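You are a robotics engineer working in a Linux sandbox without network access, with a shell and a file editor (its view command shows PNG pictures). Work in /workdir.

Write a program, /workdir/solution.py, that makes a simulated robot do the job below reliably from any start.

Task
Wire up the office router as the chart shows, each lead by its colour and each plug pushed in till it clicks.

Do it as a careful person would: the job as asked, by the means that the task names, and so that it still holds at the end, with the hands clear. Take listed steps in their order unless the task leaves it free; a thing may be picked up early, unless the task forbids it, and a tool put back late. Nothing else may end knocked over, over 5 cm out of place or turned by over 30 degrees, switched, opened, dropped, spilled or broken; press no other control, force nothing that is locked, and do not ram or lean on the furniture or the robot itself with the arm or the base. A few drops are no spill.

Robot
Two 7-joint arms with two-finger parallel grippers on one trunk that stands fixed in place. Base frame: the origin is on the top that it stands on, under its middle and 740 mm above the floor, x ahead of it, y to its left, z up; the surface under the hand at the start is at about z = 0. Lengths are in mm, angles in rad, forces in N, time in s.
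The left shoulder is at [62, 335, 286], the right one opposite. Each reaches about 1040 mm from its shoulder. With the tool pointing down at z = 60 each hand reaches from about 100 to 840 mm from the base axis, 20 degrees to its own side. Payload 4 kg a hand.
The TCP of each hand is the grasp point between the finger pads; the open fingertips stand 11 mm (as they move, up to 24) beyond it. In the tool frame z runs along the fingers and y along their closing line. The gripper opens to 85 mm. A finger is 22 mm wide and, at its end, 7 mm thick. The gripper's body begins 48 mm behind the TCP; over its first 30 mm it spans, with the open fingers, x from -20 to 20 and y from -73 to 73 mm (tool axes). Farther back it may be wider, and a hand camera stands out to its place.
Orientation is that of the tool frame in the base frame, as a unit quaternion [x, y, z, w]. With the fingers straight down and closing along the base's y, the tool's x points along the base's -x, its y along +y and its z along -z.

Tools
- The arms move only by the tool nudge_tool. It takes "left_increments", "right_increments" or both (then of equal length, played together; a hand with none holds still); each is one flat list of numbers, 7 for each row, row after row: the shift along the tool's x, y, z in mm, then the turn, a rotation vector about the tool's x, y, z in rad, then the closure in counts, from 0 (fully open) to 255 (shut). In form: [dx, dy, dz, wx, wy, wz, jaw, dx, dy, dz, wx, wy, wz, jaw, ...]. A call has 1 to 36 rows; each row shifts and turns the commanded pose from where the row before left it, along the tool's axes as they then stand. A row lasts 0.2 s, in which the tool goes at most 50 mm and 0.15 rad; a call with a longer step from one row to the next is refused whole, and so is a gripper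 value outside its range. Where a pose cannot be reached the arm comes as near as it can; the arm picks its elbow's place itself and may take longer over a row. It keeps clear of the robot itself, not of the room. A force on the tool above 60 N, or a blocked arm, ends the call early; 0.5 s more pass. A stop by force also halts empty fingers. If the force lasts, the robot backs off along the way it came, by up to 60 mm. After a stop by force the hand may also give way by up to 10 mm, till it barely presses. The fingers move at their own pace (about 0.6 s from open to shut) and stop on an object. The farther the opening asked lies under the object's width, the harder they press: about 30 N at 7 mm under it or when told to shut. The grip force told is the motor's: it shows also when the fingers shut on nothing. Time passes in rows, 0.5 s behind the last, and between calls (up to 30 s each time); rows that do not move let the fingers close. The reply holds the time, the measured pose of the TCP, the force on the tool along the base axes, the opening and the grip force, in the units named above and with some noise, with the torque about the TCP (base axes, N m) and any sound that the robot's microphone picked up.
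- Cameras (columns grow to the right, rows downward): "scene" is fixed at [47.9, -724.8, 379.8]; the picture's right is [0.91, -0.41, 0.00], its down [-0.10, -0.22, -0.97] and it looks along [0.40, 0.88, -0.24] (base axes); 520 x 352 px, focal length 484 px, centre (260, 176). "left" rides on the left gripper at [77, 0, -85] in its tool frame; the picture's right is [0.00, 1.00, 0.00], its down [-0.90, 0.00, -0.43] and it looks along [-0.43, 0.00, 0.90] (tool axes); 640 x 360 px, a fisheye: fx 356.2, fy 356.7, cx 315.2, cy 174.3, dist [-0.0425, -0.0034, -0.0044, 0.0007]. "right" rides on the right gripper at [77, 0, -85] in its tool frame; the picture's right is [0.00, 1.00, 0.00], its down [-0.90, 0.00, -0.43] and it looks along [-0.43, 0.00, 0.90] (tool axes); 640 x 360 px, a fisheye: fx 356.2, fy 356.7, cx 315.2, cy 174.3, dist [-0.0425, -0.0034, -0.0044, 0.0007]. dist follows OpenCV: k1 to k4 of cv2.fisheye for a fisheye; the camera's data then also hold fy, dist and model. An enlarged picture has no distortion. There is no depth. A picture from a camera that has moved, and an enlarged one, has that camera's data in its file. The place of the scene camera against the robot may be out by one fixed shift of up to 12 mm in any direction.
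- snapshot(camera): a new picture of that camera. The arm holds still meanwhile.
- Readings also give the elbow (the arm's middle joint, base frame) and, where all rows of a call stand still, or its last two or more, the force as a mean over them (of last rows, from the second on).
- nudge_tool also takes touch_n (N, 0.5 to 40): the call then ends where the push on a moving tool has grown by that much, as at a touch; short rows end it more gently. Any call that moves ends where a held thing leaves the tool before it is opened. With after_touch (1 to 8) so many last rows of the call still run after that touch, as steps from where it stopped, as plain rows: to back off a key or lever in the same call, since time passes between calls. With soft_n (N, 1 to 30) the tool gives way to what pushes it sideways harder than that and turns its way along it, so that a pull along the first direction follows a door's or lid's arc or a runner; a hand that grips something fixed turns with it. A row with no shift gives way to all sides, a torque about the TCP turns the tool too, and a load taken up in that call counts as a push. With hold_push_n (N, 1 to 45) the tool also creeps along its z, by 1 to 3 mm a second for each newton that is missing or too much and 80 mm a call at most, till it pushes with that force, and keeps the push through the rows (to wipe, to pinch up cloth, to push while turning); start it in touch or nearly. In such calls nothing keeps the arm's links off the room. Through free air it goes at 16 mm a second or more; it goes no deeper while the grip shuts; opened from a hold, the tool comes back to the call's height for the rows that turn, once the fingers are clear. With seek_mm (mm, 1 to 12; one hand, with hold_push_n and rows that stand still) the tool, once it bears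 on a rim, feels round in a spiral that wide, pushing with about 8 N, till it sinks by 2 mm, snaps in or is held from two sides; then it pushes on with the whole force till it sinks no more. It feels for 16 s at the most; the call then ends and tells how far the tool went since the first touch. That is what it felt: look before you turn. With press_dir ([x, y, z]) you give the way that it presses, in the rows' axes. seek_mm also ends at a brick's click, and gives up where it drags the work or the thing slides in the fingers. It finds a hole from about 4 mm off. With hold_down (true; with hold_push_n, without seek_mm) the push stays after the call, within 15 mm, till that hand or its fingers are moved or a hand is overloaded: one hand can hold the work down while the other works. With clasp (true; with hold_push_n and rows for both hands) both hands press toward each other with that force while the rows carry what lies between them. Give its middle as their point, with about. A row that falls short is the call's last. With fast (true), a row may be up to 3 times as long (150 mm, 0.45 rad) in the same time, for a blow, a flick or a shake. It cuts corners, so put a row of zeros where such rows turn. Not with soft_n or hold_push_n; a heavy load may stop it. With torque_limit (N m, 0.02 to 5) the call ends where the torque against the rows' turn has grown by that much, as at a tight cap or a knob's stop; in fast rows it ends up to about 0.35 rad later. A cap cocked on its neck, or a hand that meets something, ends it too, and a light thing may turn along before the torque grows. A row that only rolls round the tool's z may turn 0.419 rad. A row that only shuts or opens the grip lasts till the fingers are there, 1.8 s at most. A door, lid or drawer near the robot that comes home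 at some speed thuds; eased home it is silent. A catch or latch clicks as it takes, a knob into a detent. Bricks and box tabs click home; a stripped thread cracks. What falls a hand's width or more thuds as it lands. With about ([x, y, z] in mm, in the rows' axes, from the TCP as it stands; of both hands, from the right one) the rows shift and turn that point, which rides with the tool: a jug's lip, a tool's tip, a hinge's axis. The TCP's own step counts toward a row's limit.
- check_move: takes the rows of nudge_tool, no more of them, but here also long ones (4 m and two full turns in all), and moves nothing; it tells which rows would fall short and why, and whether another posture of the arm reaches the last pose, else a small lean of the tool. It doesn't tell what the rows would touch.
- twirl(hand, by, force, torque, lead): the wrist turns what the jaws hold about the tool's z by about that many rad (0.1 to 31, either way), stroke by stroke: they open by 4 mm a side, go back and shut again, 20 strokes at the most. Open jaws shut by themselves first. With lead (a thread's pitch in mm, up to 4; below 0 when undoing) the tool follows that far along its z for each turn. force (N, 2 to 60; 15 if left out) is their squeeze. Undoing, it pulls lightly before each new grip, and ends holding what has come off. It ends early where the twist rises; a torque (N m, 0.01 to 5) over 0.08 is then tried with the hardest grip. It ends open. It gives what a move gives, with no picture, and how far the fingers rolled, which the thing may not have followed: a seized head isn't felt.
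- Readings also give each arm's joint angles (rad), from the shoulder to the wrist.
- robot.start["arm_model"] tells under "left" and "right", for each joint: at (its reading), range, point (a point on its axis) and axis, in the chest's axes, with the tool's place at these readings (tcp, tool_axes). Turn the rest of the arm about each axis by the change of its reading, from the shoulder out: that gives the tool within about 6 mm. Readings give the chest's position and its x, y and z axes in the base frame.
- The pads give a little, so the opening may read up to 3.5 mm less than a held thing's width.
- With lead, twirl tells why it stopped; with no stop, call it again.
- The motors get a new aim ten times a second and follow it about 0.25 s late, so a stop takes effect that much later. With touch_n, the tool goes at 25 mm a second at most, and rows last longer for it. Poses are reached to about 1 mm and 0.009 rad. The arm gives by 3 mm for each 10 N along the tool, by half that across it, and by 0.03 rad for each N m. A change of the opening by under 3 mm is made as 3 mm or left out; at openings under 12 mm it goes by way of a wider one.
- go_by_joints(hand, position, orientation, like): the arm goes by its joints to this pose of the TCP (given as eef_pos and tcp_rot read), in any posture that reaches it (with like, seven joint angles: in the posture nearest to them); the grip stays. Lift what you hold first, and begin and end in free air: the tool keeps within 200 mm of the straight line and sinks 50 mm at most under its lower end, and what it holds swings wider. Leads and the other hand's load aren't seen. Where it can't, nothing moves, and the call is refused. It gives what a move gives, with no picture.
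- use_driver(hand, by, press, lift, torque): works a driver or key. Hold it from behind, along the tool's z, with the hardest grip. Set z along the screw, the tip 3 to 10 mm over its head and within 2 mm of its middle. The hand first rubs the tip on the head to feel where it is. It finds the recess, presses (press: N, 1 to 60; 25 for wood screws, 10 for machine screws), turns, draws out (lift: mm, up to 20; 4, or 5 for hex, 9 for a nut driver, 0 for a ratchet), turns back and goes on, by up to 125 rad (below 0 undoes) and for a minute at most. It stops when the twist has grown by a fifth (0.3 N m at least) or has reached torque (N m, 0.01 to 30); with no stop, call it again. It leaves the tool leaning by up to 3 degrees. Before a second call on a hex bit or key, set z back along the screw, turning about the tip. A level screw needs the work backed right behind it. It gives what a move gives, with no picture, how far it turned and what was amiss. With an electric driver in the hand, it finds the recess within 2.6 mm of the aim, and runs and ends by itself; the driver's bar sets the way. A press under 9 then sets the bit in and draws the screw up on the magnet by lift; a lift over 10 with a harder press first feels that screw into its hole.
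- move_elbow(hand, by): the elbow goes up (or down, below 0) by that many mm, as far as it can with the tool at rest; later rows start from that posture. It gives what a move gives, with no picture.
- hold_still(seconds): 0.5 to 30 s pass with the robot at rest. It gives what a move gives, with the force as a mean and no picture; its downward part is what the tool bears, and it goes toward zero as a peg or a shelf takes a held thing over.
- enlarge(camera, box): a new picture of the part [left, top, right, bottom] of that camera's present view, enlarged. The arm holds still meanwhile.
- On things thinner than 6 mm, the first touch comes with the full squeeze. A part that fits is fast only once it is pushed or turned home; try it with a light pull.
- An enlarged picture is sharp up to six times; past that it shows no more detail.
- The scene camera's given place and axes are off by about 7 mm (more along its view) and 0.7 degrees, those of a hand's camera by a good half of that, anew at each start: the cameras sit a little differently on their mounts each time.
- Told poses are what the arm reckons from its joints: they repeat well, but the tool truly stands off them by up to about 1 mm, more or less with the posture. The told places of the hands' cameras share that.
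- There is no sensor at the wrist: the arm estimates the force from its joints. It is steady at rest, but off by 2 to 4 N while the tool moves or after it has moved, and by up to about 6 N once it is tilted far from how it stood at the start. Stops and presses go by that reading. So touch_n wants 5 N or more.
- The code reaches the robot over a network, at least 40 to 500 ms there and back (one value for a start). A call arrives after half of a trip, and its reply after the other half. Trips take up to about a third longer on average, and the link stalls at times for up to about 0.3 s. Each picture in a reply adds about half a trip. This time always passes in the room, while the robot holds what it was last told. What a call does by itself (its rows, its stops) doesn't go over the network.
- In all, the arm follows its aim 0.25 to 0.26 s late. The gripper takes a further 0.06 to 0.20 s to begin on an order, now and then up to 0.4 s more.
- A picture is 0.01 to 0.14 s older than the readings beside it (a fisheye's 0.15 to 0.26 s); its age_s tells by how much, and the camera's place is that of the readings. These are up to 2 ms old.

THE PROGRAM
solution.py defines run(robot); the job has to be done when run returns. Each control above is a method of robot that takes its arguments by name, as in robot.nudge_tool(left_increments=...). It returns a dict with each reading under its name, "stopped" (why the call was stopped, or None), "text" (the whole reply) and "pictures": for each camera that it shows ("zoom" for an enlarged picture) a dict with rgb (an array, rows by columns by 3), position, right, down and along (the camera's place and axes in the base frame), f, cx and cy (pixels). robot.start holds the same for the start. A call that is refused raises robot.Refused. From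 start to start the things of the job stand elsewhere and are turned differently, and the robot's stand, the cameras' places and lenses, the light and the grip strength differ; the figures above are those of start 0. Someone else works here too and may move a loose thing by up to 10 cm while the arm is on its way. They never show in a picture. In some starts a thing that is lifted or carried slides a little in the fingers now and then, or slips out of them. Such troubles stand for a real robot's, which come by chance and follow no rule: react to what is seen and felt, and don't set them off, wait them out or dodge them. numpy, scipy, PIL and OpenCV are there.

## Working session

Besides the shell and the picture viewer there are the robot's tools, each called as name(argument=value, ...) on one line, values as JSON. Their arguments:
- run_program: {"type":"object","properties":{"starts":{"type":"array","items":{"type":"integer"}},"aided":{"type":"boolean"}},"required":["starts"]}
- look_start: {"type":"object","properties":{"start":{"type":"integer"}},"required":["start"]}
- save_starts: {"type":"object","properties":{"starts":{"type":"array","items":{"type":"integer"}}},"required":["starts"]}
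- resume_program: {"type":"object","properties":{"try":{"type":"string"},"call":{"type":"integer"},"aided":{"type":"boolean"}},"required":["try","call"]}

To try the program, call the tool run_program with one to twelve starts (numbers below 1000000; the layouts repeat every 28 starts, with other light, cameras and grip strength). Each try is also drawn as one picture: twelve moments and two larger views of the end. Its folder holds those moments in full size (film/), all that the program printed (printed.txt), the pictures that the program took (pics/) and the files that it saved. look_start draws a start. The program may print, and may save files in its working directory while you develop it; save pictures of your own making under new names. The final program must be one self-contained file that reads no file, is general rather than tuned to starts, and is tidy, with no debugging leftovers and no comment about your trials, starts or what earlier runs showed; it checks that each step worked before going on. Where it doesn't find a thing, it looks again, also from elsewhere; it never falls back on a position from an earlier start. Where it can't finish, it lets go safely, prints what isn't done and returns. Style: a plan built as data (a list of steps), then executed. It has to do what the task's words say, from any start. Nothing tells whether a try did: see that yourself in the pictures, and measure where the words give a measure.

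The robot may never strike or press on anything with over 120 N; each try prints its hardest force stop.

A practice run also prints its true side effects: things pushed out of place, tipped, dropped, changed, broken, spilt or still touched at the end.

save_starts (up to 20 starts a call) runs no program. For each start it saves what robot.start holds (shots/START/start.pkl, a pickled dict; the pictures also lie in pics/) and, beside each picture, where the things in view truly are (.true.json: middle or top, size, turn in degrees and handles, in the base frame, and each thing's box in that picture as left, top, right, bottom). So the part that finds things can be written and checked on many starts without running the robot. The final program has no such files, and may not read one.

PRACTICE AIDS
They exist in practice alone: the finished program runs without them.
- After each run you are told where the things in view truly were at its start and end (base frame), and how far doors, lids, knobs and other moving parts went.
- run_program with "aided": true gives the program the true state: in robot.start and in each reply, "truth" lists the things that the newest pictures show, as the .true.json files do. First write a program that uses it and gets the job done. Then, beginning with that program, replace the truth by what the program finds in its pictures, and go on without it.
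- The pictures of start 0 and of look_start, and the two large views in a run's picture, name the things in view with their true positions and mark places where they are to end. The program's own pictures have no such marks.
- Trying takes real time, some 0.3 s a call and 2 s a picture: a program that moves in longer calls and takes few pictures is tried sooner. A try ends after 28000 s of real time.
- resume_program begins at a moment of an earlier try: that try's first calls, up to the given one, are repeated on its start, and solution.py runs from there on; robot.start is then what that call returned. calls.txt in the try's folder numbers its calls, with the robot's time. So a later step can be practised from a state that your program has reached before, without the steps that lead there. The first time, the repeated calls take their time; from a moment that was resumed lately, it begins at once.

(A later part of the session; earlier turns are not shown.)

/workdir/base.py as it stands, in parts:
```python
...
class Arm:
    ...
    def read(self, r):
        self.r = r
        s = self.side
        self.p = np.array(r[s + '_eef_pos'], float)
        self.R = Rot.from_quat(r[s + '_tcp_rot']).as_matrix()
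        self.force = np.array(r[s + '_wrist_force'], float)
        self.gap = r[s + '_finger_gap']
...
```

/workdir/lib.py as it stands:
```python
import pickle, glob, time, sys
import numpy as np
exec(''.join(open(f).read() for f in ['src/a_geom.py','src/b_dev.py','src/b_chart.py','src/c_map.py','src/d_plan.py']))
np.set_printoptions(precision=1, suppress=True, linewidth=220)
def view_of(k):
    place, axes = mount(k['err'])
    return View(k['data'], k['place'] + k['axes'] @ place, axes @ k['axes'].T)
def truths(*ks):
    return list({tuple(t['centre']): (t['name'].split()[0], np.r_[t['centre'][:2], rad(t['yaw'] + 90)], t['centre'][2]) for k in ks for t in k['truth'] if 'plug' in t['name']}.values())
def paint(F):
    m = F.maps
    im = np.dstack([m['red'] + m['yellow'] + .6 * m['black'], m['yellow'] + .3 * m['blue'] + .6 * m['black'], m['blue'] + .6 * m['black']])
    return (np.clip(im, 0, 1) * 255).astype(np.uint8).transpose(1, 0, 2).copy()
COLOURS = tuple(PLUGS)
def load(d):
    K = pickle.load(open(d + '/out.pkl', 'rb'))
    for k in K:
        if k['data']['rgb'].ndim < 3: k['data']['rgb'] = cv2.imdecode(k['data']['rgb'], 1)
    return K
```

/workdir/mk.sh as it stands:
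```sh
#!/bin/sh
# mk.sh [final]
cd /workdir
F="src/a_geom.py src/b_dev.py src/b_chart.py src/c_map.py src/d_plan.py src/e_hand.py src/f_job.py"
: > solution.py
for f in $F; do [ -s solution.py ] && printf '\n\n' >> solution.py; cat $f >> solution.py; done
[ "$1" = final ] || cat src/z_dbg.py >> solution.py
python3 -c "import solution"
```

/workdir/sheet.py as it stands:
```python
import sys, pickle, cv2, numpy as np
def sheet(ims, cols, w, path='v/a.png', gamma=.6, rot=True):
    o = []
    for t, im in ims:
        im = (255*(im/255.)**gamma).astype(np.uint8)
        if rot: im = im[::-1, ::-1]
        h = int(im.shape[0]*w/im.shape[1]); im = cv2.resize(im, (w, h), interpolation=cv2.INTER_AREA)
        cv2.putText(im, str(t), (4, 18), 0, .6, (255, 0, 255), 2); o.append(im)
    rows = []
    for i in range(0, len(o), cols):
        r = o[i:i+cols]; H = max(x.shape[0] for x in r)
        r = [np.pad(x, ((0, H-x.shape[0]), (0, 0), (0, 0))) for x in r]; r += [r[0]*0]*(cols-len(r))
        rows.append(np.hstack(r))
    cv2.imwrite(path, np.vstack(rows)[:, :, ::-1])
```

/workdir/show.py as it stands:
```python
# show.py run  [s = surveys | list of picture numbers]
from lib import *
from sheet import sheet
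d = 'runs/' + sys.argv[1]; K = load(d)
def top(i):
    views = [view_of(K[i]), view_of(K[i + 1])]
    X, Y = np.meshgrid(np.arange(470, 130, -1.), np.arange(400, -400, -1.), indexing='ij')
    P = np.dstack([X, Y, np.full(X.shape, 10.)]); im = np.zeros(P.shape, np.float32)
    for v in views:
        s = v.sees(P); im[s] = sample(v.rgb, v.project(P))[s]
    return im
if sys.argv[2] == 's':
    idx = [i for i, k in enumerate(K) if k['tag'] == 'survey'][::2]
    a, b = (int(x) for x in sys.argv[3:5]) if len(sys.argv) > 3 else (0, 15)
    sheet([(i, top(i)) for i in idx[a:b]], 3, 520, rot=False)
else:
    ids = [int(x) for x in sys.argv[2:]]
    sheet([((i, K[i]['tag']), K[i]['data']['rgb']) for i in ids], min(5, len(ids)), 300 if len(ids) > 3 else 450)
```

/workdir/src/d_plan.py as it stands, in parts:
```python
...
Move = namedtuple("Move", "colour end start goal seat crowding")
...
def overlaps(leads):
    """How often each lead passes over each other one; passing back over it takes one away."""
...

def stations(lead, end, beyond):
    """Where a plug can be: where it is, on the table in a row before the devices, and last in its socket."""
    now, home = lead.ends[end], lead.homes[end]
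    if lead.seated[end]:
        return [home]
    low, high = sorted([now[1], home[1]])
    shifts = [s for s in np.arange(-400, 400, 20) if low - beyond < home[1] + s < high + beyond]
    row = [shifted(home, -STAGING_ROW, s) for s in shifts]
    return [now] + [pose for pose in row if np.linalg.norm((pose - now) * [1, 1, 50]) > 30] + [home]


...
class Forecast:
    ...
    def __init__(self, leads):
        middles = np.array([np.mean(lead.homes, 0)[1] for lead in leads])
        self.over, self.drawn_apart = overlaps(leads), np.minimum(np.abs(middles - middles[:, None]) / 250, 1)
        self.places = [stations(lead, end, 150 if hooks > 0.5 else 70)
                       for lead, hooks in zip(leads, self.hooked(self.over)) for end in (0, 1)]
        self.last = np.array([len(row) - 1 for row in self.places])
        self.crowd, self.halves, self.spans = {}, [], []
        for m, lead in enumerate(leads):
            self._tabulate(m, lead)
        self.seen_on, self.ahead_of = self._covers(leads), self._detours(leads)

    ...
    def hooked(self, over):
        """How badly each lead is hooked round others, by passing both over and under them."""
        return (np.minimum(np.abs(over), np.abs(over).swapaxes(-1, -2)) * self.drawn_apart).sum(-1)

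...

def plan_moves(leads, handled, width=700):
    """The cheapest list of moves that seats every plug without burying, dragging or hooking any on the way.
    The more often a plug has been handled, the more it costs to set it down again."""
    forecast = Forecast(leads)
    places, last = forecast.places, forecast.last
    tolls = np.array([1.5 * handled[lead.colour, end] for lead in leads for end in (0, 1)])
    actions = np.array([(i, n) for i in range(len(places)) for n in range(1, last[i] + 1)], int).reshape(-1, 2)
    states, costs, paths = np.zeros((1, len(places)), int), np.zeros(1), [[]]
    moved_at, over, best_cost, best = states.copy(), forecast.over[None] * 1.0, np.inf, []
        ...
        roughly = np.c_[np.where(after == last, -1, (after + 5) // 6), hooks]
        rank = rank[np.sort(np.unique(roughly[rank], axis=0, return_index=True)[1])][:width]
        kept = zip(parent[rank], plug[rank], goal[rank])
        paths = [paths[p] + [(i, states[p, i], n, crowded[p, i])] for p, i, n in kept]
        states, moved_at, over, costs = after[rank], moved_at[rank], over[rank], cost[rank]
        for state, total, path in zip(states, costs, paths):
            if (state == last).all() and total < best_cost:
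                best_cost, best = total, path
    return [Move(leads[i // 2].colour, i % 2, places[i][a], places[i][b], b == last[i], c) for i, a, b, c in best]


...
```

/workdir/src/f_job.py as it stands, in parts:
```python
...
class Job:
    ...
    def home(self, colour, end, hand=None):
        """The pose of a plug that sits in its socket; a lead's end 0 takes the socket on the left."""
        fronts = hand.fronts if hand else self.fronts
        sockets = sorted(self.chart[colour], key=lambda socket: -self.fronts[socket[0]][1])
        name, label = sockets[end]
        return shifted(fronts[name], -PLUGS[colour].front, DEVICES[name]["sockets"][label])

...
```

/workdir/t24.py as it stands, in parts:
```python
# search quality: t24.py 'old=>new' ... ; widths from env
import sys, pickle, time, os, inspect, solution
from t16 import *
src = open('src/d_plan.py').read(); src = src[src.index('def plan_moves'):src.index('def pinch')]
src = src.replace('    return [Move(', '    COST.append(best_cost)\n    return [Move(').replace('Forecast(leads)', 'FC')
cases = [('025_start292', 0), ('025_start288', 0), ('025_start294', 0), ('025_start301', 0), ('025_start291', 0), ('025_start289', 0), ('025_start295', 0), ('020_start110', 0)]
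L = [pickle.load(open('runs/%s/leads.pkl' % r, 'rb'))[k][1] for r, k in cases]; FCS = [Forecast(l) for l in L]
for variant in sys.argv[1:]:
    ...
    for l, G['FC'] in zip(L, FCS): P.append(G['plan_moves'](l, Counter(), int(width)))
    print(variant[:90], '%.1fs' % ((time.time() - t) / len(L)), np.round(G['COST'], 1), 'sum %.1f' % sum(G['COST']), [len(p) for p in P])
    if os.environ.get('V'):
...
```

run_program(starts=[292,288,294], aided=true)

```text
start 292: the program ran to its end; ended at 730 s after 506 calls; force stops 0; side effects: none; picture: runs/026_start292/film.png
truly, at the start (base frame, mm): black lead middle [247.0, 8.0, 5.0]; black plug middle [326.0, 108.0, 7.0], turned -63.0 degrees; black plug middle [375.0, 10.0, 7.0], turned -64.0 degrees; yellow lead middle [218.0, 271.0, 3.0]; yellow plug middle [346.0, 252.0, 7.0], turned -124.0 degrees; yellow plug middle [285.0, 160.0, 7.0], turned -124.0 degrees; blue lead middle [187.0, -100.0, 4.0]; blue plug middle [312.0, -76.0, 7.0], turned -108.0 degrees; blue plug middle [287.0, -185.0, 7.0], turned -104.0 degrees; red lead middle [228.0, -82.0, 3.0]; red plug middle [347.0, -34.0, 7.0], turned -99.0 degrees; red plug middle [342.0, -146.0, 7.0], turned -93.0 degrees; chart middle [660.0, 18.0, 170.0], turned -86.0 degrees; volume knob middle [395.0, -556.0, 8.0], turned 0.0 degrees
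truly, at the end (base frame, mm): black lead middle [328.0, 141.0, 18.0]; black plug middle [431.0, 243.0, 36.0], turned -90.0 degrees; black plug middle [431.0, 88.0, 36.0], turned -90.0 degrees; yellow lead middle [319.0, 127.0, 18.0]; yellow plug middle [433.0, 197.0, 36.0], turned -90.0 degrees; yellow plug middle [433.0, 45.0, 36.0], turned -90.0 degrees; blue lead middle [321.0, -93.0, 17.0]; blue plug middle [433.0, -5.0, 36.0], turned -90.0 degrees; blue plug middle [433.0, -170.0, 36.0], turned -90.0 degrees; red lead middle [330.0, -169.0, 20.0]; red plug middle [433.0, -48.0, 36.0], turned -90.0 degrees; red plug middle [433.0, -290.0, 36.0], turned -90.0 degrees; volume knob middle [395.0, -556.0, 8.0], turned 0.0 degrees; divide keycap middle [338.0, -556.0, 6.0], turned -81.0 degrees; four keycap middle [416.0, -608.0, 6.0], turned -89.0 degrees; times keycap middle [364.0, -608.0, 6.0], turned -100.0 degrees
Setback: the fingers met something on their way down.

start 288: the program ran to its end; ended at 793 s after 538 calls; force stops 0; side effects: none; picture: runs/026_start288/film.png
truly, at the start (base frame, mm): black lead middle [268.0, -72.0, 4.0]; black plug middle [383.0, -15.0, 7.0], turned -93.0 degrees; black plug middle [385.0, -125.0, 7.0], turned -89.0 degrees; yellow lead middle [281.0, 242.0, 3.0]; yellow plug middle [403.0, 284.0, 7.0], turned -96.0 degrees; yellow plug middle [391.0, 175.0, 7.0], turned -96.0 degrees; blue lead middle [197.0, -142.0, 3.0]; blue plug middle [309.0, -78.0, 7.0], turned -86.0 degrees; blue plug middle [319.0, -188.0, 7.0], turned -86.0 degrees; red lead middle [269.0, -108.0, 5.0]; red plug middle [385.0, -50.0, 7.0], turned -88.0 degrees; red plug middle [387.0, -160.0, 7.0], turned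 -88.0 degrees; chart middle [659.0, 86.0, 170.0], turned -90.0 degrees
truly, at the end (base frame, mm): black lead middle [319.0, 167.0, 18.0]; black plug middle [431.0, 243.0, 36.0], turned -90.0 degrees; black plug middle [431.0, 88.0, 36.0], turned -90.0 degrees; yellow lead middle [319.0, 123.0, 17.0]; yellow plug middle [433.0, 197.0, 36.0], turned -90.0 degrees; yellow plug middle [433.0, 45.0, 36.0], turned -90.0 degrees; blue lead middle [321.0, -85.0, 17.0]; blue plug middle [433.0, -5.0, 36.0], turned -90.0 degrees; blue plug middle [433.0, -170.0, 36.0], turned -90.0 degrees; red lead middle [330.0, -170.0, 19.0]; red plug middle [433.0, -48.0, 36.0], turned -90.0 degrees; red plug middle [433.0, -290.0, 36.0], turned -90.0 degrees; volume knob middle [395.0, -556.0, 8.0], turned 0.0 degrees; divide keycap middle [338.0, -556.0, 6.0], turned -81.0 degrees; four keycap middle [416.0, -608.0, 6.0], turned -89.0 degrees; times keycap middle [364.0, -608.0, 6.0], turned -100.0 degrees

start 294: the program ran to its end; ended at 832 s after 579 calls; force stops 0; side effects: none; picture: runs/026_start294/film.png
truly, at the start (base frame, mm): black lead middle [301.0, 5.0, 3.0]; black plug middle [419.0, 54.0, 7.0], turned -93.0 degrees; black plug middle [414.0, -56.0, 7.0], turned -93.0 degrees; yellow lead middle [166.0, 165.0, 3.0]; yellow plug middle [293.0, 192.0, 7.0], turned -103.0 degrees; yellow plug middle [268.0, 84.0, 7.0], turned -103.0 degrees; blue lead middle [256.0, -77.0, 5.0]; blue plug middle [382.0, -104.0, 7.0], turned -127.0 degrees; blue plug middle [316.0, -193.0, 7.0], turned -126.0 degrees; red lead middle [193.0, -9.0, 5.0]; red plug middle [316.0, 31.0, 7.0], turned -97.0 degrees; red plug middle [303.0, -78.0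, 7.0], turned -98.0 degrees; chart middle [673.0, 3.0, 170.0], turned -88.0 degrees
truly, at the end (base frame, mm): black lead middle [325.0, 146.0, 17.0]; black plug middle [431.0, 243.0, 36.0], turned -90.0 degrees; black plug middle [431.0, 88.0, 36.0], turned -90.0 degrees; yellow lead middle [320.0, 123.0, 16.0]; yellow plug middle [433.0, 197.0, 36.0], turned -90.0 degrees; yellow plug middle [433.0, 45.0, 36.0], turned -90.0 degrees; blue lead middle [359.0, -31.0, 26.0]; blue plug middle [433.0, -5.0, 36.0], turned -90.0 degrees; blue plug middle [433.0, -170.0, 36.0], turned -90.0 degrees; red lead middle [330.0, -170.0, 18.0]; red plug middle [433.0, -48.0, 36.0], turned -90.0 degrees; red plug middle [433.0, -290.0, 36.0], turned -90.0 degrees; volume knob middle [395.0, -556.0, 8.0], turned 0.0 degrees; divide keycap middle [338.0, -556.0, 6.0], turned -81.0 degrees; four keycap middle [416.0, -608.0, 6.0], turned -89.0 degrees; times keycap middle [364.0, -608.0, 6.0], turned -100.0 degrees
```

```bash
cd /workdir && python3 brief.py -a '026_*' | cut -c1-190; python3 show.py 026_start294 s 0 18
```

```text
== runs/026_start288
15 carries 8 presses
pick_up [(yellow1 [390.7 173.2 -5.4]->[382.6 84.6] stage 0.00), (right t0 r0 o22)] #38 i(-0.23,0.00)
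pick_up #57 [(yellow0 [404. 281.2 12.9]->[382.2 256.9] stage 0.00), (left t0 r0 o22)] i(0.77,0.00)
pick_up [(yellow1 [383.5 86.4 -16.6]->[432.6 44.5] SEAT 0.00), (left t0 r0 o22)] #80 i(0.10,0.00) i(-0.23,0.01) t snap
pick_up [(red0 [382.9 -48.8 1.8]->[382.3 -88.4] stage 0.16), (left t0 r0 o22)] #111 i(0.77,0.00)
pick_up [(red1 [ 384.7 -158.9 0.6]->[ 382.1 -229.4] stage 0.14), (left t0 r0 o22)] #131 i(0.43,0.00)
pick_up [(black0 [381.3 -13.8 -2.3]->[380.9 122.9] stage 0.00), (left t0 r0 o22)] #151 i(1.27,0.00)
pick_up #170 [(red1 [ 380.7 -228. -3.4]->[ 432.3 -289.2] SEAT 0.00), (right t13 r0 o22)] i(-0.23,0.00) i(-0.23,0.00) t snap
pick_up [(black1 [ 384.7 -128.5 -16. ]->[381.5 -32.4] stage 0.52), (right t0 r0 o22)] #204 i(-0.40,0.00)
pick_up #223 [(red0 [351.3 15.7 63.3]->[ 382.3 -108.4] stage 1.66), (left t0 r0 o22)] i(0.43,0.00)
pick_up [(yellow0 [383.2 255.5 30.9]->[432. 196.8] SEAT 0.00), (left t0 r0 o22)] #246 i(0.43,0.00) i(0.43,0.00) t snap
pick_up [(black0 [379.4 122. 26.3]->[431.2 242.8] SEAT 0.00), (left t0 r0 o22)] #277 i(-0.73,0.00) i(-0.73,0.00) t snap
pick_up #306 [(black1 [377.2 -23.6 -46. ]->[431.7 87.5] SEAT 0.00), (right t0 r0 o22)] i(-0.73,0.00) i(-0.73,0.00) t snap
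pick_up [(blue0 [308.2 -79.9 2.1]->[432.5 -5.5] SEAT 0.00), (right t0 r0 o22)] #341 i(-0.23,0.00) i(-0.23,0.00) snap
pick_up [(red0 [ 384.2 -109.8 21.7]->[432.4 -48.5] SEAT 0.00), (right t13 r0 o22)] #367 i(0.10,0.00) i(-0.23,0.00) t snap
pick_up [(blue1 [ 322.3 -201.6 -45.3]->[ 432.3 -169.5] SEAT 0.02), (right t13 r0 o22)] #396 i(-0.23,0.00) i(-0.23,0.00) t snap
press [red, 1] #425
press [blue, 1] #437
press [red, 0] #449
press [blue, 0] #464
press [black, 1] #476
press [yellow, 1] #492
press [yellow, 0] #510
press [black, 0] #522
== runs/026_start292
13 carries 8 presses
pick_up [(blue0 [312. -75.5 -18.2]->[383.2 54.4] stage 0.00), (right t0 r0 o22)] #38 i(-0.90,0.00)
pick_up [(yellow0 [344.7 253.3 -33.4]->[382.8 296.2] stage 0.00), (right t13 r0 o22)] #58 i(0.10,0.00)
pick_up [(black0 [326. 108.6 26.7]->[432. 242.3] SEAT 0.00), (right t0 r0 o22)] #78 i(-0.07,0.00) i(-0.07,0.00) t snap
pick_up [(red0 [361.3 -10. -36.7]->[383. 111.4] stage 1.65), (right t0 r0 o22)] #110 t !! the fingers met something on their way down
tug [(red0 [287.7 37.2 -20. ]->[179.4 18. ] stage 1.65), (right t0 r0 o50)] #120 t
pick_up [(black1 [232.6 26.5 -68.6]->[382.1 107.4] stage 1.21), (right t0 r0 o22)] #135 i(1.27,0.00)
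pick_up [(red1 [ 340.7 -136.6 -19.8]->[ 382.5 -110.5] stage 0.00), (right t0 r0 o22)] #155 i(-0.90,0.00)
pick_up [(red0 [276.6 58.2 25.8]->[433.4 -48.4] SEAT 1.65), (right t0 r0 o22)] #175 i(-0.23,0.00) i(-0.57,0.00) t snap
pick_up [(blue1 [ 284.9 -180.8 -44.9]->[ 432.8 -170.1] SEAT 0.00), (right t13 r0 o22)] #202 i(-0.23,0.00) i(-0.23,0.00) t snap
pick_up [(red1 [ 385.1 -112. 15.8]->[ 433.1 -290.3] SEAT 0.03), (right t13 r0 o22)] #233 i(0.10,0.00) i(0.10,0.00) t snap
pick_up [(blue0 [316.5 56.6 48.9]->[433.3 -5.4] SEAT 0.00), (right t0 r0 o22)] #261 i(0.77,0.00) i(0.43,0.00) t snap
pick_up [(black1 [380.4 108.7 4.3]->[432.2 87.6] SEAT 0.00), (right t0 r0 o22)] #292 i(0.27,0.00) i(0.27,0.00) t snap
pick_up [(yellow1 [283.9 161.7 -33.8]->[433.2 44.6] SEAT 0.18), (right t0 r0 o22)] #323 i(0.43,0.04) i(0.43,0.00) t snap
pick_up #353 [(yellow0 [383.8 290.7 36.3]->[432.9 196.3] SEAT 0.05), (left t0 r0 o22)] i(-0.23,0.00) i(-0.23,0.00) t snap
press [yellow, 0] #383
press [red, 1] #398
press [blue, 1] #417
press [red, 0] #431
press [blue, 0] #446
press [yellow, 1] #459
press [black, 1] #472
press [black, 0] #484
== runs/026_start294
16 carries 8 presses
pick_up [(yellow1 [267.7 85.1 -12.6]->[383.4 124.9] stage 0.02), (right t0 r0 o22)] #40 i(0.10,0.00)
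pick_up [(yellow0 [293.5 192.8 -9.2]->[384.1 257.1] stage 0.00), (right t0 r0 o22)] #60 i(-1.57,0.00)
pick_up [(blue0 [ 382. -103.8 -37.4]->[383.6 -5.1] stage 0.00), (right t0 r0 o22)] #80 i(0.10,0.00)
pick_up [(blue1 [ 316. -192. -37.3]->[ 384.3 -210.4] stage 0.00), (right t0 r0 o22)] #100 i(-0.57,0.00)
pick_up [(blue1 [ 385.7 -209.7 -15.7]->[ 433.7 -169.8] SEAT 0.00), (right t13 r0 o22)] #120 i(0.77,0.00) i(1.10,0.00) t snap
pick_up [(red1 [303.5 -79.9 -1.5]->[ 383.6 -230.2] stage 0.00), (right t0 r0 o22)] #147 i(0.43,0.00)
pick_up [(red0 [319.9 20.8 42.4]->[ 383.8 -108.1] stage 0.00), (right t0 r0 o22)] #167 i(-0.57,0.00)
pick_up [(black0 [419.4 54.9 -2.4]->[382.5 63.1] stage 0.00), (right t0 r0 o22)] #187 i(-0.73,0.00)
pick_up [(yellow0 [382.4 257.6 1.8]->[384.2 317.1] stage 0.00), (right t24 r0 o22)] #207 i(-0.23,0.00)
pick_up #226 [(yellow0 [382.5 317.4 3.7]->[433.9 196.9] SEAT 0.00), (left t0 r0 o22)] i(0.77,0.00) i(0.43,0.00) t snap
pick_up #255 [(red1 [ 383.7 -228.6 -14. ]->[ 433.9 -290. ] SEAT 0.00), (right t13 r0 o22)] i(0.10,0.00) i(0.10,0.00) t snap
pick_up [(blue0 [386.3 -5.3 14.1]->[433.6 -5. ] SEAT 0.00), (right t0 r0 o22)] #285 i(0.43,0.00) i(0.43,0.00) t snap
pick_up [(black0 [383.9 64.2 -2.4]->[433.1 242.9] SEAT 0.00), (right t0 r0 o22)] #317 i(0.60,0.00) i(0.60,0.00) t snap
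pick_up [(yellow1 [379.8 128. 3.8]->[433.5 45. ] SEAT 0.00), (right t0 r0 o22)] #349 i(-0.23,0.00) i(-0.23,0.00) t snap
pick_up [(black1 [401.3 -36. -46.2]->[432.5 88. ] SEAT 1.65), (right t13 r0 o22)] #376 i(-0.07,0.03) i(None,0.00) t snap
pick_up [(red0 [415.1 -65.6 24.5]->[433.7 -48. ] SEAT 0.01), (right t0 r0 o22)] #405 i(-0.23,0.00) i(-0.23,0.00) t i(-0.23,0.00) t i(-0.23,0.00) t rock snap
press [red, 1] #464
press [blue, 1] #478
press [red, 0] #490
press [blue, 0] #506
press [yellow, 1] #520
press [black, 1] #536
press [black, 0] #548
press [yellow, 0] #561
```

View /workdir/v/a.png

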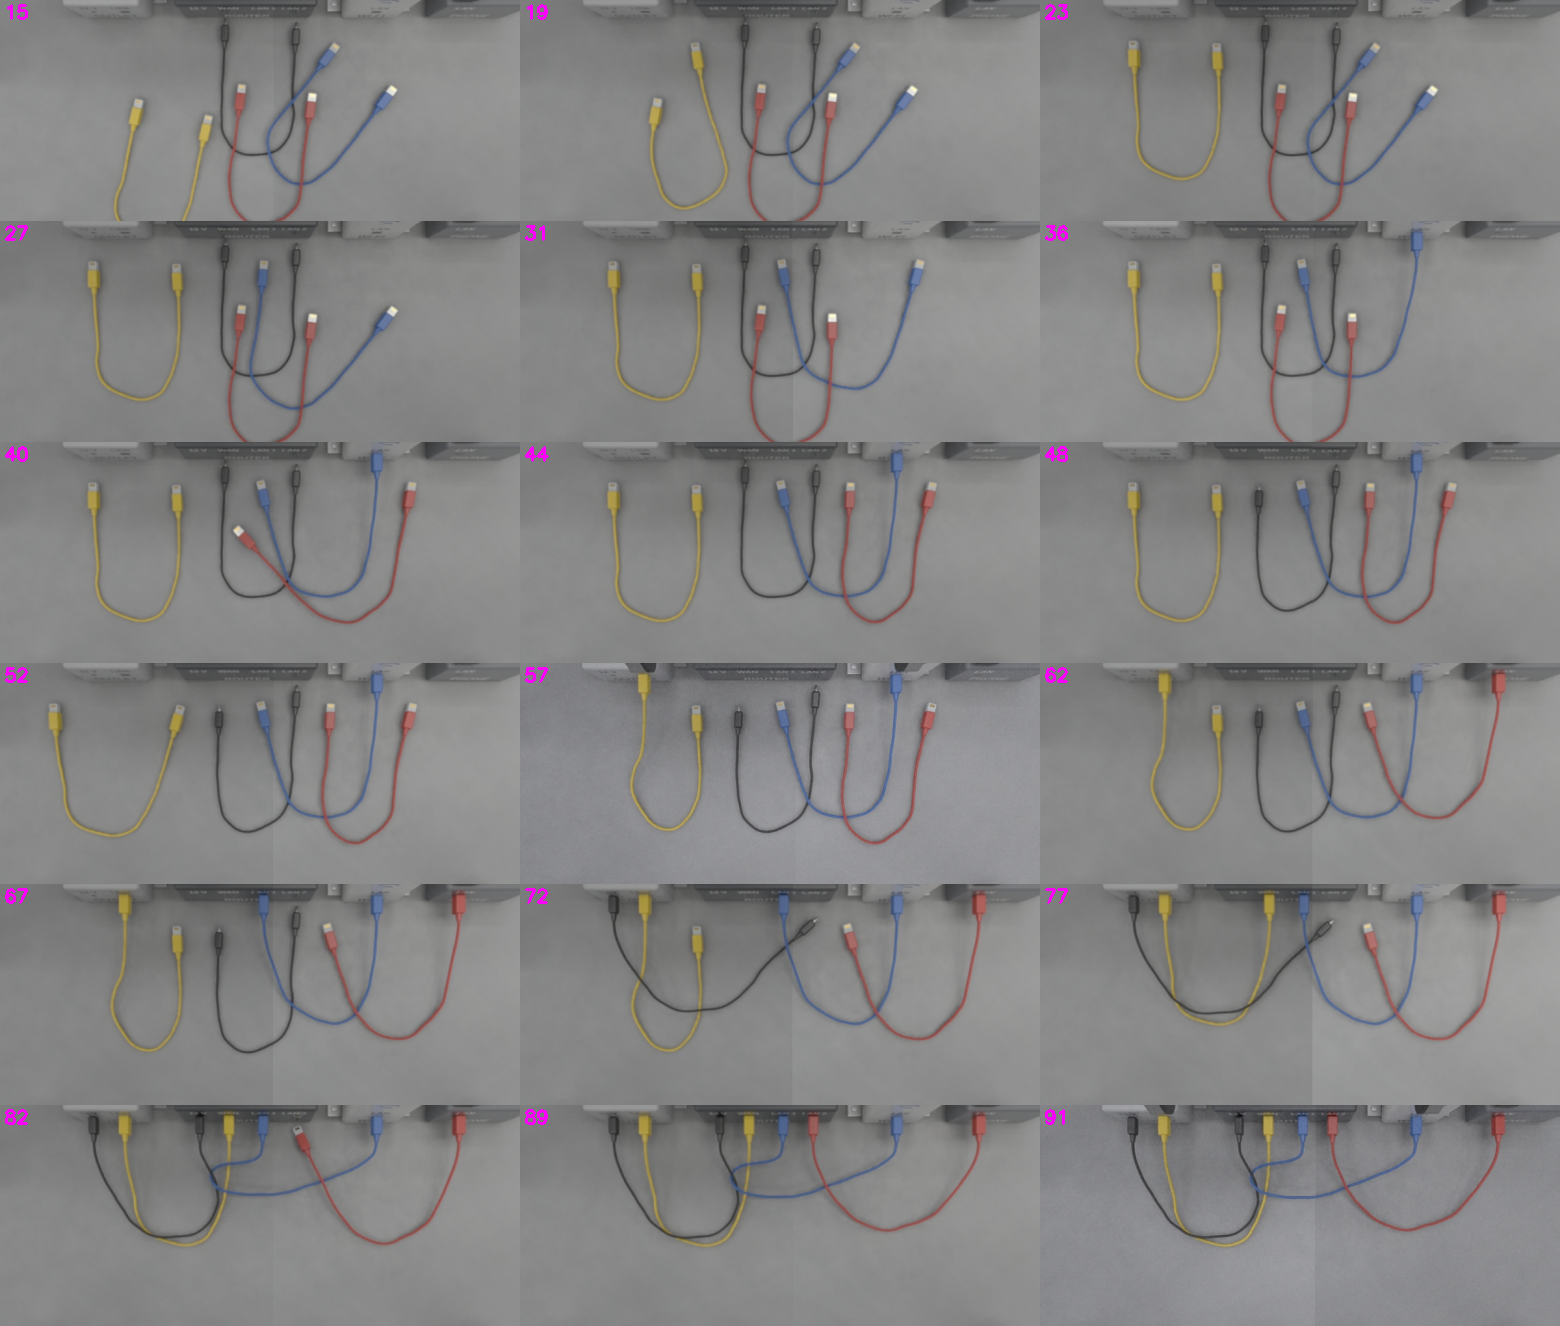

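```bash
cd /workdir && cat t22.py t16.py; python3 t22.py '026_*' 2>&1 | cut -c1-200
```

```text
# perceived crossings over the surveys of runs, with a check of their consistency; caches the leads
import sys, glob, pickle, os, t16
from t16 import *
for d in [d for p in sys.argv[1:] for d in sorted(glob.glob('runs/' + p))]:
    t16.K[:] = load(d); K = t16.K
    S = [i for i, k in enumerate(K) if k['tag'] == 'survey'][::2]
    S = [i for i in S if abs(K[i]['place'][2] - 410) < 5][:14]
    out, keep = [], []
    for i in S:
        job, leads = leads_at(i); keep.append((i, leads))
        F = Forecast.__new__(Forecast); F.over = overlaps(leads); F.places = [[l.ends[e]] for l in leads for e in (0, 1)]; F.ahead_of = F._detours(leads)
        T = F.turns(np.zeros((8, 8), int), np.arange(8)); T = T[::2] + T[1::2]; np.fill_diagonal(T, 0)
        out.append(hk(F.over * (np.minimum(abs(F.over), abs(F.over.T)) > 0)) + ('?' if (T != F.over - F.over.T).any() else '') or '-')
    pickle.dump(keep, open(d + '/leads.pkl', 'wb'))
    print(d[5:], '|'.join(out))
# replan offline from the surveys of a run: t16.py RUN pic [pic ...]
import sys, re, time
from lib import load, view_of
from solution import *
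import solution as S
from sheet import sheet
K = load('runs/' + sys.argv[1]) if __name__ == '__main__' else []
CHART = {'black': [('OUTLET', '12 V'), ('ROUTER', '12 V')], 'yellow': [('OUTLET', 'LINE'), ('ROUTER', 'WAN')], 'blue': [('ROUTER', 'LAN 1'), ('WI-FI', 'LAN')], 'red': [('ROUTER', 'LAN 2'), ('PHONE', 'LAN')]}
def hk(o): return ' '.join('%s%s(%d,%d)' % ('KYBR'[m], 'KYBR'[n], o[m, n], o[n, m]) for m in range(4) for n in range(m + 1, 4) if o[m, n] or o[n, m])
class R:
    start = None; Refused = Exception
def job_at(i):
    job = Job.__new__(Job)
    T = [t for k in K[-8:] for t in k['truth'] if 'plug' in t['name'] and t['centre'][2] > 30]
    off = 0 if any(abs(t['centre'][1] - 293) < 3 or abs(t['centre'][1] + 240) < 3 for t in T) else -50
    job.fronts = {n: np.array([444.6, y + off, 0.]) for n, y in (('OUTLET', 270), ('ROUTER', 70), ('WI-FI', -120), ('PHONE', -270))}
    job.chart = CHART; job.seated = {}; job.firm = set(); job.handled = Counter()
    for c in CHART:
        for e in 0, 1:
            h = job.home(c, e)
            if any(t['name'] == c + ' plug' and np.hypot(*(t['centre'][:2] - h[:2])) < 6 and t['centre'][2] > 30 for k in K[i:i + 2] for t in k['truth']): job.seated[c, e] = None; job.firm.add((c, e))
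    return job
def leads_at(i):
    job = job_at(i)
    sides = [f[1] for f in job.fronts.values()]
    field = ColourMap([view_of(K[i]), view_of(K[i + 1])], (job.face - 150, (min(sides) + max(sides)) / 2, 0), 10, (330, int(np.ptp(sides)) + 340), 1)
    out = []
    for c in CHART:
        known = [(p, trace_cord(field, c, p)) for s, p in find_plugs(field, c, job.table(field)) if s > 0.55 and shifted(p, 14)[0] < job.face - 2]
        out.append(job.lead(c, known[:2], field))
    return job, out
def top(i):
    views = [view_of(K[i]), view_of(K[i + 1])]
    X, Y = np.meshgrid(np.arange(470, 130, -1.), np.arange(400, -400, -1.), indexing='ij')
    P = np.dstack([X, Y, np.full(X.shape, 5.)]); im = np.zeros(P.shape, np.float32)
    for v in views:
        s = v.sees(P); im[s] = sample(v.rgb, v.project(P))[s]
    return np.ascontiguousarray(im.astype(np.uint8))
px = lambda p: (int(400 - p[1]), int(470 - p[0]))
if __name__ == '__main__':
    ims = []
    for i in map(int, [a for a in sys.argv[2:] if a != 'tug']):
        job, leads = leads_at(i); t = time.time()
        moves = plan_moves(leads, job.handled); F = Forecast(leads)
        print(i, '%.1fs' % (time.time() - t), hk(F.over), 'detours', [(int(a), int(b), int(F.ahead_of[a, b])) for a, b in zip(*np.nonzero(F.ahead_of)) if a < b])
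        print('   ', ' '.join('%s%d%s' % (m.colour, m.end, '' if m.seat else '@%d' % m.goal[1]) for m in moves))
        im = top(i)
        for l in leads:
            for e, tl in enumerate(l.tails):
                if tl:
                    cv2.circle(im, px(l.ends[e]), 9, (255, 0, 255), 1)
            for p, c in zip(*l.course):
                if c != l.colour: cv2.circle(im, px(p), 1, (0, 255, 0) if c else (255, 255, 255), -1)
        if 'tug' in sys.argv and moves:
            t = time.time(); w = plan_tugs(leads, moves[0], job.face, [])
            print('    tug %.1fs' % (time.time() - t), [(round(c, 1), h[:2], e[:2], o) for c, h, e, o in w[:2]])
            for c, h, e, o in w[:1]:
                cv2.arrowedLine(im, px(h), px(e), (255, 0, 255), 1)
                for s in 1, -1: cv2.line(im, px(shifted(h, 11, s * (o / 2 + 3.5))), px(shifted(h, -11, s * (o / 2 + 3.5))), (0, 255, 255), 6)
        ims.append((i, im))
    sheet(ims, 2, 780, rot=False)
026_start288 -|-|-|-|-|-|-|-|-|-|-|-|-|-
026_start292 KB(-1,-1) KR(-1,-1)|KR(-1,-1)|KR(-1,-1)|KR(-1,-1)|KR(-1,-1)|-|-|-|-|-|-|-|-|KY(1,1)
026_start294 -|-|-|-|-|-|-|-|-|-|-|-|-|-
```

```bash
cd /workdir && cat > t25.py <<'E'
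# staging width variants: t25.py 'old=>new' ...
import sys, pickle, time, os, solution
from t16 import *
src = open('src/d_plan.py').read()
src = src.replace('    return [Move(', '    COST.append(best_cost)\n    return [Move(')
cases = [('026_start294', 0), ('026_start294', 3), ('026_start294', 7), ('026_start294', 11), ('025_start292', 0), ('025_start288', 0), ('025_start301', 0), ('025_start291', 0), ('025_start289', 0)]
L = [pickle.load(open('runs/%s/leads.pkl' % r, 'rb'))[k][1] for r, k in cases]
for variant in sys.argv[1:]:
    s = src
    for e in variant.split(';'):
        if e: a, b = e.split('=>'); assert a in s, a; s = s.replace(a, b)
    G = dict(vars(solution), COST=[]); exec(s, G); t = time.time()
    P = [G['plan_moves'](l, Counter()) for l in L]
    print(variant[:90], '%.1fs' % ((time.time() - t) / len(L)), np.round(G['COST'], 1), 'sum %.1f' % sum(G['COST']), [len(p) for p in P])
    for c, p in zip(cases, P): print('   ', c[0][-3:], c[1], ' '.join('%s%d%s' % ('K' if m.colour == 'black' else m.colour[0].upper(), m.end, '' if m.seat else '@%d' % m.goal[1]) for m in p))
E
(python3 t25.py '' > v/a.txt 2>&1) & python3 t25.py '150 if hooks > 0.5 else 70=>150'; wait; cat v/a.txt
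```

```text
150 if hooks > 0.5 else 70=>150 8.7s [18.1 19.7 15.1 11.8 54.5 17.6 23.2 22.3 22.5] sum 204.9 [11, 11, 9, 7, 14, 11, 11, 13, 11]
    294 0 R1@-230 R0@-168 R1 B0@-105 Y0 K0 K1 Y1 B0 R0 B1
    294 3 R1@-230 B0@-125 R0@-168 R1 Y0 K0 Y1 K1 B0 R0 B1
    294 7 Y0 K0 R1 R0@-228 B0@-105 Y1 K1 B0 R0
    294 11 R0@-228 B0@-105 K0 Y1 K1 B0 R0
    292 0 B0@-85 R0@72 K1@-12 B0 K0@123 B1@-90 Y0@377 Y0 K0 K1 R0 R1 B1 Y1
    288 0 R1 R0@-168 Y1 K0@123 K1@-32 Y0 K0 K1 B0 R0 B1
    301 0 K0 K1@148 Y0 Y1@105 R1@-170 R0 R1 Y1 K1 B1 B0
    291 0 Y0@277 K0@123 Y0 K0 K1 B1@-210 B0@-145 R0@-8 R1 R0 Y1 B0 B1
    289 0 K0 K1@128 B0@-225 R1@-110 R0 K1 B0 B1 R1 Y1 Y0
 5.7s [35.5 33.5 28.  20.8 42.9 35.9 23.2 24.4 21.9] sum 266.1 [13, 13, 10, 5, 13, 14, 11, 11, 14]
    294 0 Y1@125 B0@-5 B1@-190 B0 B1 R1@-230 R0@-108 Y0 R1 K0 Y1 K1 R0
    294 3 R1@-250 R0@-108 Y0@317 Y0 R1 K0 B0@35 B0 Y1@85 Y1 K1 R0 B1
    294 7 Y0@317 Y0 K0 Y1@85 R1@-310 R1 B0 Y1 K1 R0
    294 11 B0 K0 Y1 K1 R0
    292 0 B0@55 Y0@297 K0 R0@112 K1@188 R0 B0 R1@-270 B1 R1 K1 Y1 Y0
    288 0 Y1@85 Y0@257 Y1 K0@123 Y0 K1@-92 K0 R1@-250 R1 K1 R0@-108 B0 R0 B1
    301 0 K0 K1@148 Y0 Y1@105 R1@-170 R0 R1 Y1 K1 B1 B0
    291 0 K0 K1 B1@-230 B0@-125 R0@-8 Y1 Y0 R1 R0 B0 B1
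    289 0 Y0@317 Y1@245 K0@203 K1@128 R1@-130 R0 B1@-230 R1 K1 Y1 K0 B0 B1 Y0
```

```bash
cd /workdir && cat > v/var.sh <<'E'
W='150 if hooks > 0.5 else 70=>150'
A='rank = rank[least[rank] < best_cost][:8 * width]=>rank = rank[least[rank] < best_cost]\n        rank = np.concatenate([rank[left[rank] == n][:8 * width] for n in range(9)])'
B='return_index=True)[1])][:width]=>return_index=True)[1])]\n        rank = np.concatenate([rank[left[rank] == n][:width] for n in range(9)])'
E
sed -i "s/s = s.replace(a, b)$/s = s.replace(a, b.replace('\\\\\\\\n', '\\\\n'))/" t25.py; grep -n "replace(a" t25.py; . v/var.sh
(python3 t25.py "$W;$A;$B;width=700=>width=150" > v/a.txt 2>&1) & python3 t25.py "$W;$A;$B;width=700=>width=150;-400, 400, 20=>-390, 400, 30;(after + 5) // 6=>(after + 3) // 4"  "$W;-400, 400, 20=>-390, 400, 30;(after + 5) // 6=>(after + 3) // 4"; wait; cat v/a.txt
```

```text
11:        if e: a, b = e.split('=>'); assert a in s, a; s = s.replace(a, b.replace('\\n', '\n'))
150 if hooks > 0.5 else 70=>150;rank = rank[least[rank] < best_cost][:8 * width]=>rank = r 5.6s [18.8 19.2 16.1 12.3 45.9 17.6 23.2 22.6 27.8] sum 203.5 [12, 11, 9, 7, 14, 11, 11, 12, 10]
    294 0 R1@-230 R0@-168 R1 B0@-95 Y0 K0 K1@118 Y1 K1 B0 R0 B1
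    294 3 R1@-230 R0@-138 R1 B0@-95 Y0 K0 Y1 K1 B0 R0 B1
    294 7 Y0 K0 R1 R0@-228 B0@-95 Y1 K1 B0 R0
    294 11 R0@-228 B0@-95 K0 Y1 K1 B0 R0
    292 0 Y0@377 Y1@285 B0@55 K0 R0@102 K1@178 R0 R1@-230 B1 B0 R1 K1 Y1 Y0
    288 0 R1 R0@-168 Y1 K0@123 Y0 K1@-32 K0 K1 B0 R0 B1
    301 0 K0 K1@148 Y0 Y1@105 R1@-170 R0 R1 Y1 K1 B1 B0
    291 0 Y0@287 K0 K1 Y0 B1@-230 B0@-155 R0@-18 R1 R0 Y1 B0 B1
    289 0 Y0@317 K0 K1 B0 B1 R1@-230 R0 R1 Y1 Y0
150 if hooks > 0.5 else 70=>150;-400, 400, 20=>-390, 400, 30;(after + 5) // 6=>(after + 3) 5.4s [18.8 19.2 16.1 12.3 43.8 17.6 23.2 22.6 28. ] sum 201.6 [12, 11, 9, 7, 13, 11, 11, 12, 13]
    294 0 R1@-230 R0@-168 R1 B0@-95 Y0 K0 K1@118 Y1 K1 B0 R0 B1
    294 3 R1@-230 R0@-138 R1 B0@-95 Y0 K0 Y1 K1 B0 R0 B1
    294 7 Y0 K0 R1 R0@-228 B0@-95 Y1 K1 B0 R0
    294 11 R0@-228 B0@-95 K0 Y1 K1 B0 R0
    292 0 B0@55 Y0@377 K0 R0@102 K1@178 R0 R1@-230 B0 B1 R1 K1 Y0 Y1
    288 0 R1 R0@-168 Y1 K0@123 Y0 K1@-32 K0 K1 B0 R0 B1
    301 0 K0 K1@148 Y0 Y1@105 R1@-170 R0 R1 Y1 K1 B1 B0
    291 0 Y0@287 K0 K1 B1@-230 B0@-155 Y0 R0@-18 R1 R0 Y1 B0 B1
    289 0 Y0@407 Y1@315 K1@-2 R1@-110 K0@183 K1 R0 K0 B0 B1 R1 Y1 Y0
150 if hooks > 0.5 else 70=>150;rank = rank[least[rank] < best_cost][:8 * width]=>rank = r 8.8s [18.1 19.7 15.1 11.8 47.5 17.6 23.2 22.3 22.5] sum 197.9 [11, 11, 9, 7, 11, 11, 11, 13, 11]
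    294 0 R1@-230 R0@-168 R1 B0@-105 Y0 K0 K1 Y1 B0 R0 B1
    294 3 R1@-230 B0@-125 R0@-168 R1 Y0 K0 Y1 K1 B0 R0 B1
    294 7 Y0 K0 R1 R0@-228 B0@-105 Y1 K1 B0 R0
    294 11 R0@-228 B0@-105 K0 Y1 K1 B0 R0
    292 0 B0@55 B1@-90 R1 B1 R0 Y0 K0 K1@128 B0 K1 Y1
    288 0 R1 R0@-168 Y1 K0@123 K1@-32 Y0 K0 K1 B0 R0 B1
    301 0 K0 K1@148 Y0 Y1@105 R1@-170 R0 R1 Y1 K1 B1 B0
    291 0 Y0@277 K0@123 Y0 K0 K1 B1@-210 B0@-145 R0@-8 R1 R0 Y1 B0 B1
    289 0 K0 K1@128 B0@-225 R1@-110 R0 K1 B0 B1 R1 Y1 Y0
```

```bash
cd /workdir && python3 - <<'E'
p='src/d_plan.py'; s=open(p).read()
s=s.replace('''def stations(lead, end, beyond):''','''def stations(lead, end, limits):''')
s=s.replace('''    low, high = sorted([now[1], home[1]])
    shifts = [s for s in np.arange(-400, 400, 20) if low - beyond < home[1] + s < high + beyond]
''','''    low, high = np.clip(np.sort([now[1], home[1]]) + [-150, 150], *limits)
    shifts = [s for s in np.arange(-400, 400, 20) if low < home[1] + s < high]
''')
s=s.replace('''        middles = np.array([np.mean(lead.homes, 0)[1] for lead in leads])
        self.over, self.drawn_apart = overlaps(leads), np.minimum(np.abs(middles - middles[:, None]) / 250, 1)
        self.places = [stations(lead, end, 150 if hooks > 0.5 else 70)
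                       for lead, hooks in zip(leads, self.hooked(self.over)) for end in (0, 1)]
''','''        homes = np.array([lead.homes for lead in leads])[..., 1]
        self.over, self.drawn_apart = overlaps(leads), np.minimum(np.abs((homes - homes[:, None]).mean(2)) / 250, 1)
        self.places = [stations(lead, end, (homes.min() - 65, homes.max() + 80)) for lead in leads for end in (0, 1)]
''')
open(p,'w').write(s)
E
./mk.sh; (python3 t25.py 'width=700=>width=1200' > v/a.txt 2>&1) & cd /workdir && python3 t25.py ''; wait; cat v/a.txt
```

```text
 8.2s [18.5 20.1 15.1 11.8 55.1 17.6 23.2 22.3 21.6] sum 205.3 [11, 11, 9, 7, 14, 11, 11, 13, 12]
    294 0 R1@-250 R0@-168 R1 B0@-105 Y0 K0 K1 Y1 B0 R0 B1
    294 3 R1@-250 B0@-125 R0@-168 R1 Y0 K0 Y1 K1 B0 R0 B1
    294 7 Y0 K0 R1 R0@-228 B0@-105 Y1 K1 B0 R0
    294 11 R0@-228 B0@-105 K0 Y1 K1 B0 R0
    292 0 B0@-85 R0@72 Y0@297 K1@-12 B0 Y0 K0 R1@-110 B1@-230 K1 B1 R0 R1 Y1
    288 0 R1 R0@-168 Y1 K0@123 Y0 K1@-32 K0 K1 B0 R0 B1
    301 0 K0 K1@148 Y0 Y1@105 R1@-170 R0 R1 Y1 K1 B1 B0
    291 0 Y0@277 K0@123 Y0 K0 K1 B1@-210 B0@-145 R0@-8 R1 R0 Y1 B0 B1
    289 0 Y0@317 K0 K1@108 B0@-225 R1@-110 R0 K1 B0 B1 R1 Y1 Y0
width=700=>width=1200 11.1s [18.5 20.1 15.1 11.8 42.9 17.6 23.2 22.3 21.6] sum 193.1 [11, 11, 9, 7, 13, 11, 11, 13, 12]
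    294 0 R1@-250 R0@-168 R1 B0@-105 Y0 K0 K1 Y1 B0 R0 B1
    294 3 R1@-250 B0@-125 R0@-168 R1 Y0 K0 Y1 K1 B0 R0 B1
    294 7 Y0 K0 R1 R0@-228 B0@-105 Y1 K1 B0 R0
    294 11 R0@-228 B0@-105 K0 Y1 K1 B0 R0
    292 0 B0@55 Y0@297 K0 R0@112 K1@188 R0 B0 R1@-270 B1 R1 K1 Y1 Y0
    288 0 R1 R0@-168 Y1 K0@123 Y0 K1@-32 K0 K1 B0 R0 B1
    301 0 K0 K1@148 Y0 Y1@105 R1@-170 R0 R1 Y1 K1 B1 B0
    291 0 Y0@277 K0@123 Y0 K0 K1 B1@-210 B0@-145 R0@-8 R1 R0 Y1 B0 B1
    289 0 Y0@317 K0 K1@108 B0@-225 R1@-110 R0 K1 B0 B1 R1 Y1 Y0
```

```bash
cd /workdir && sed -i 's/handled, width=700/handled, width=1200/' src/d_plan.py && ./mk.sh
```

```text
(no output)
```

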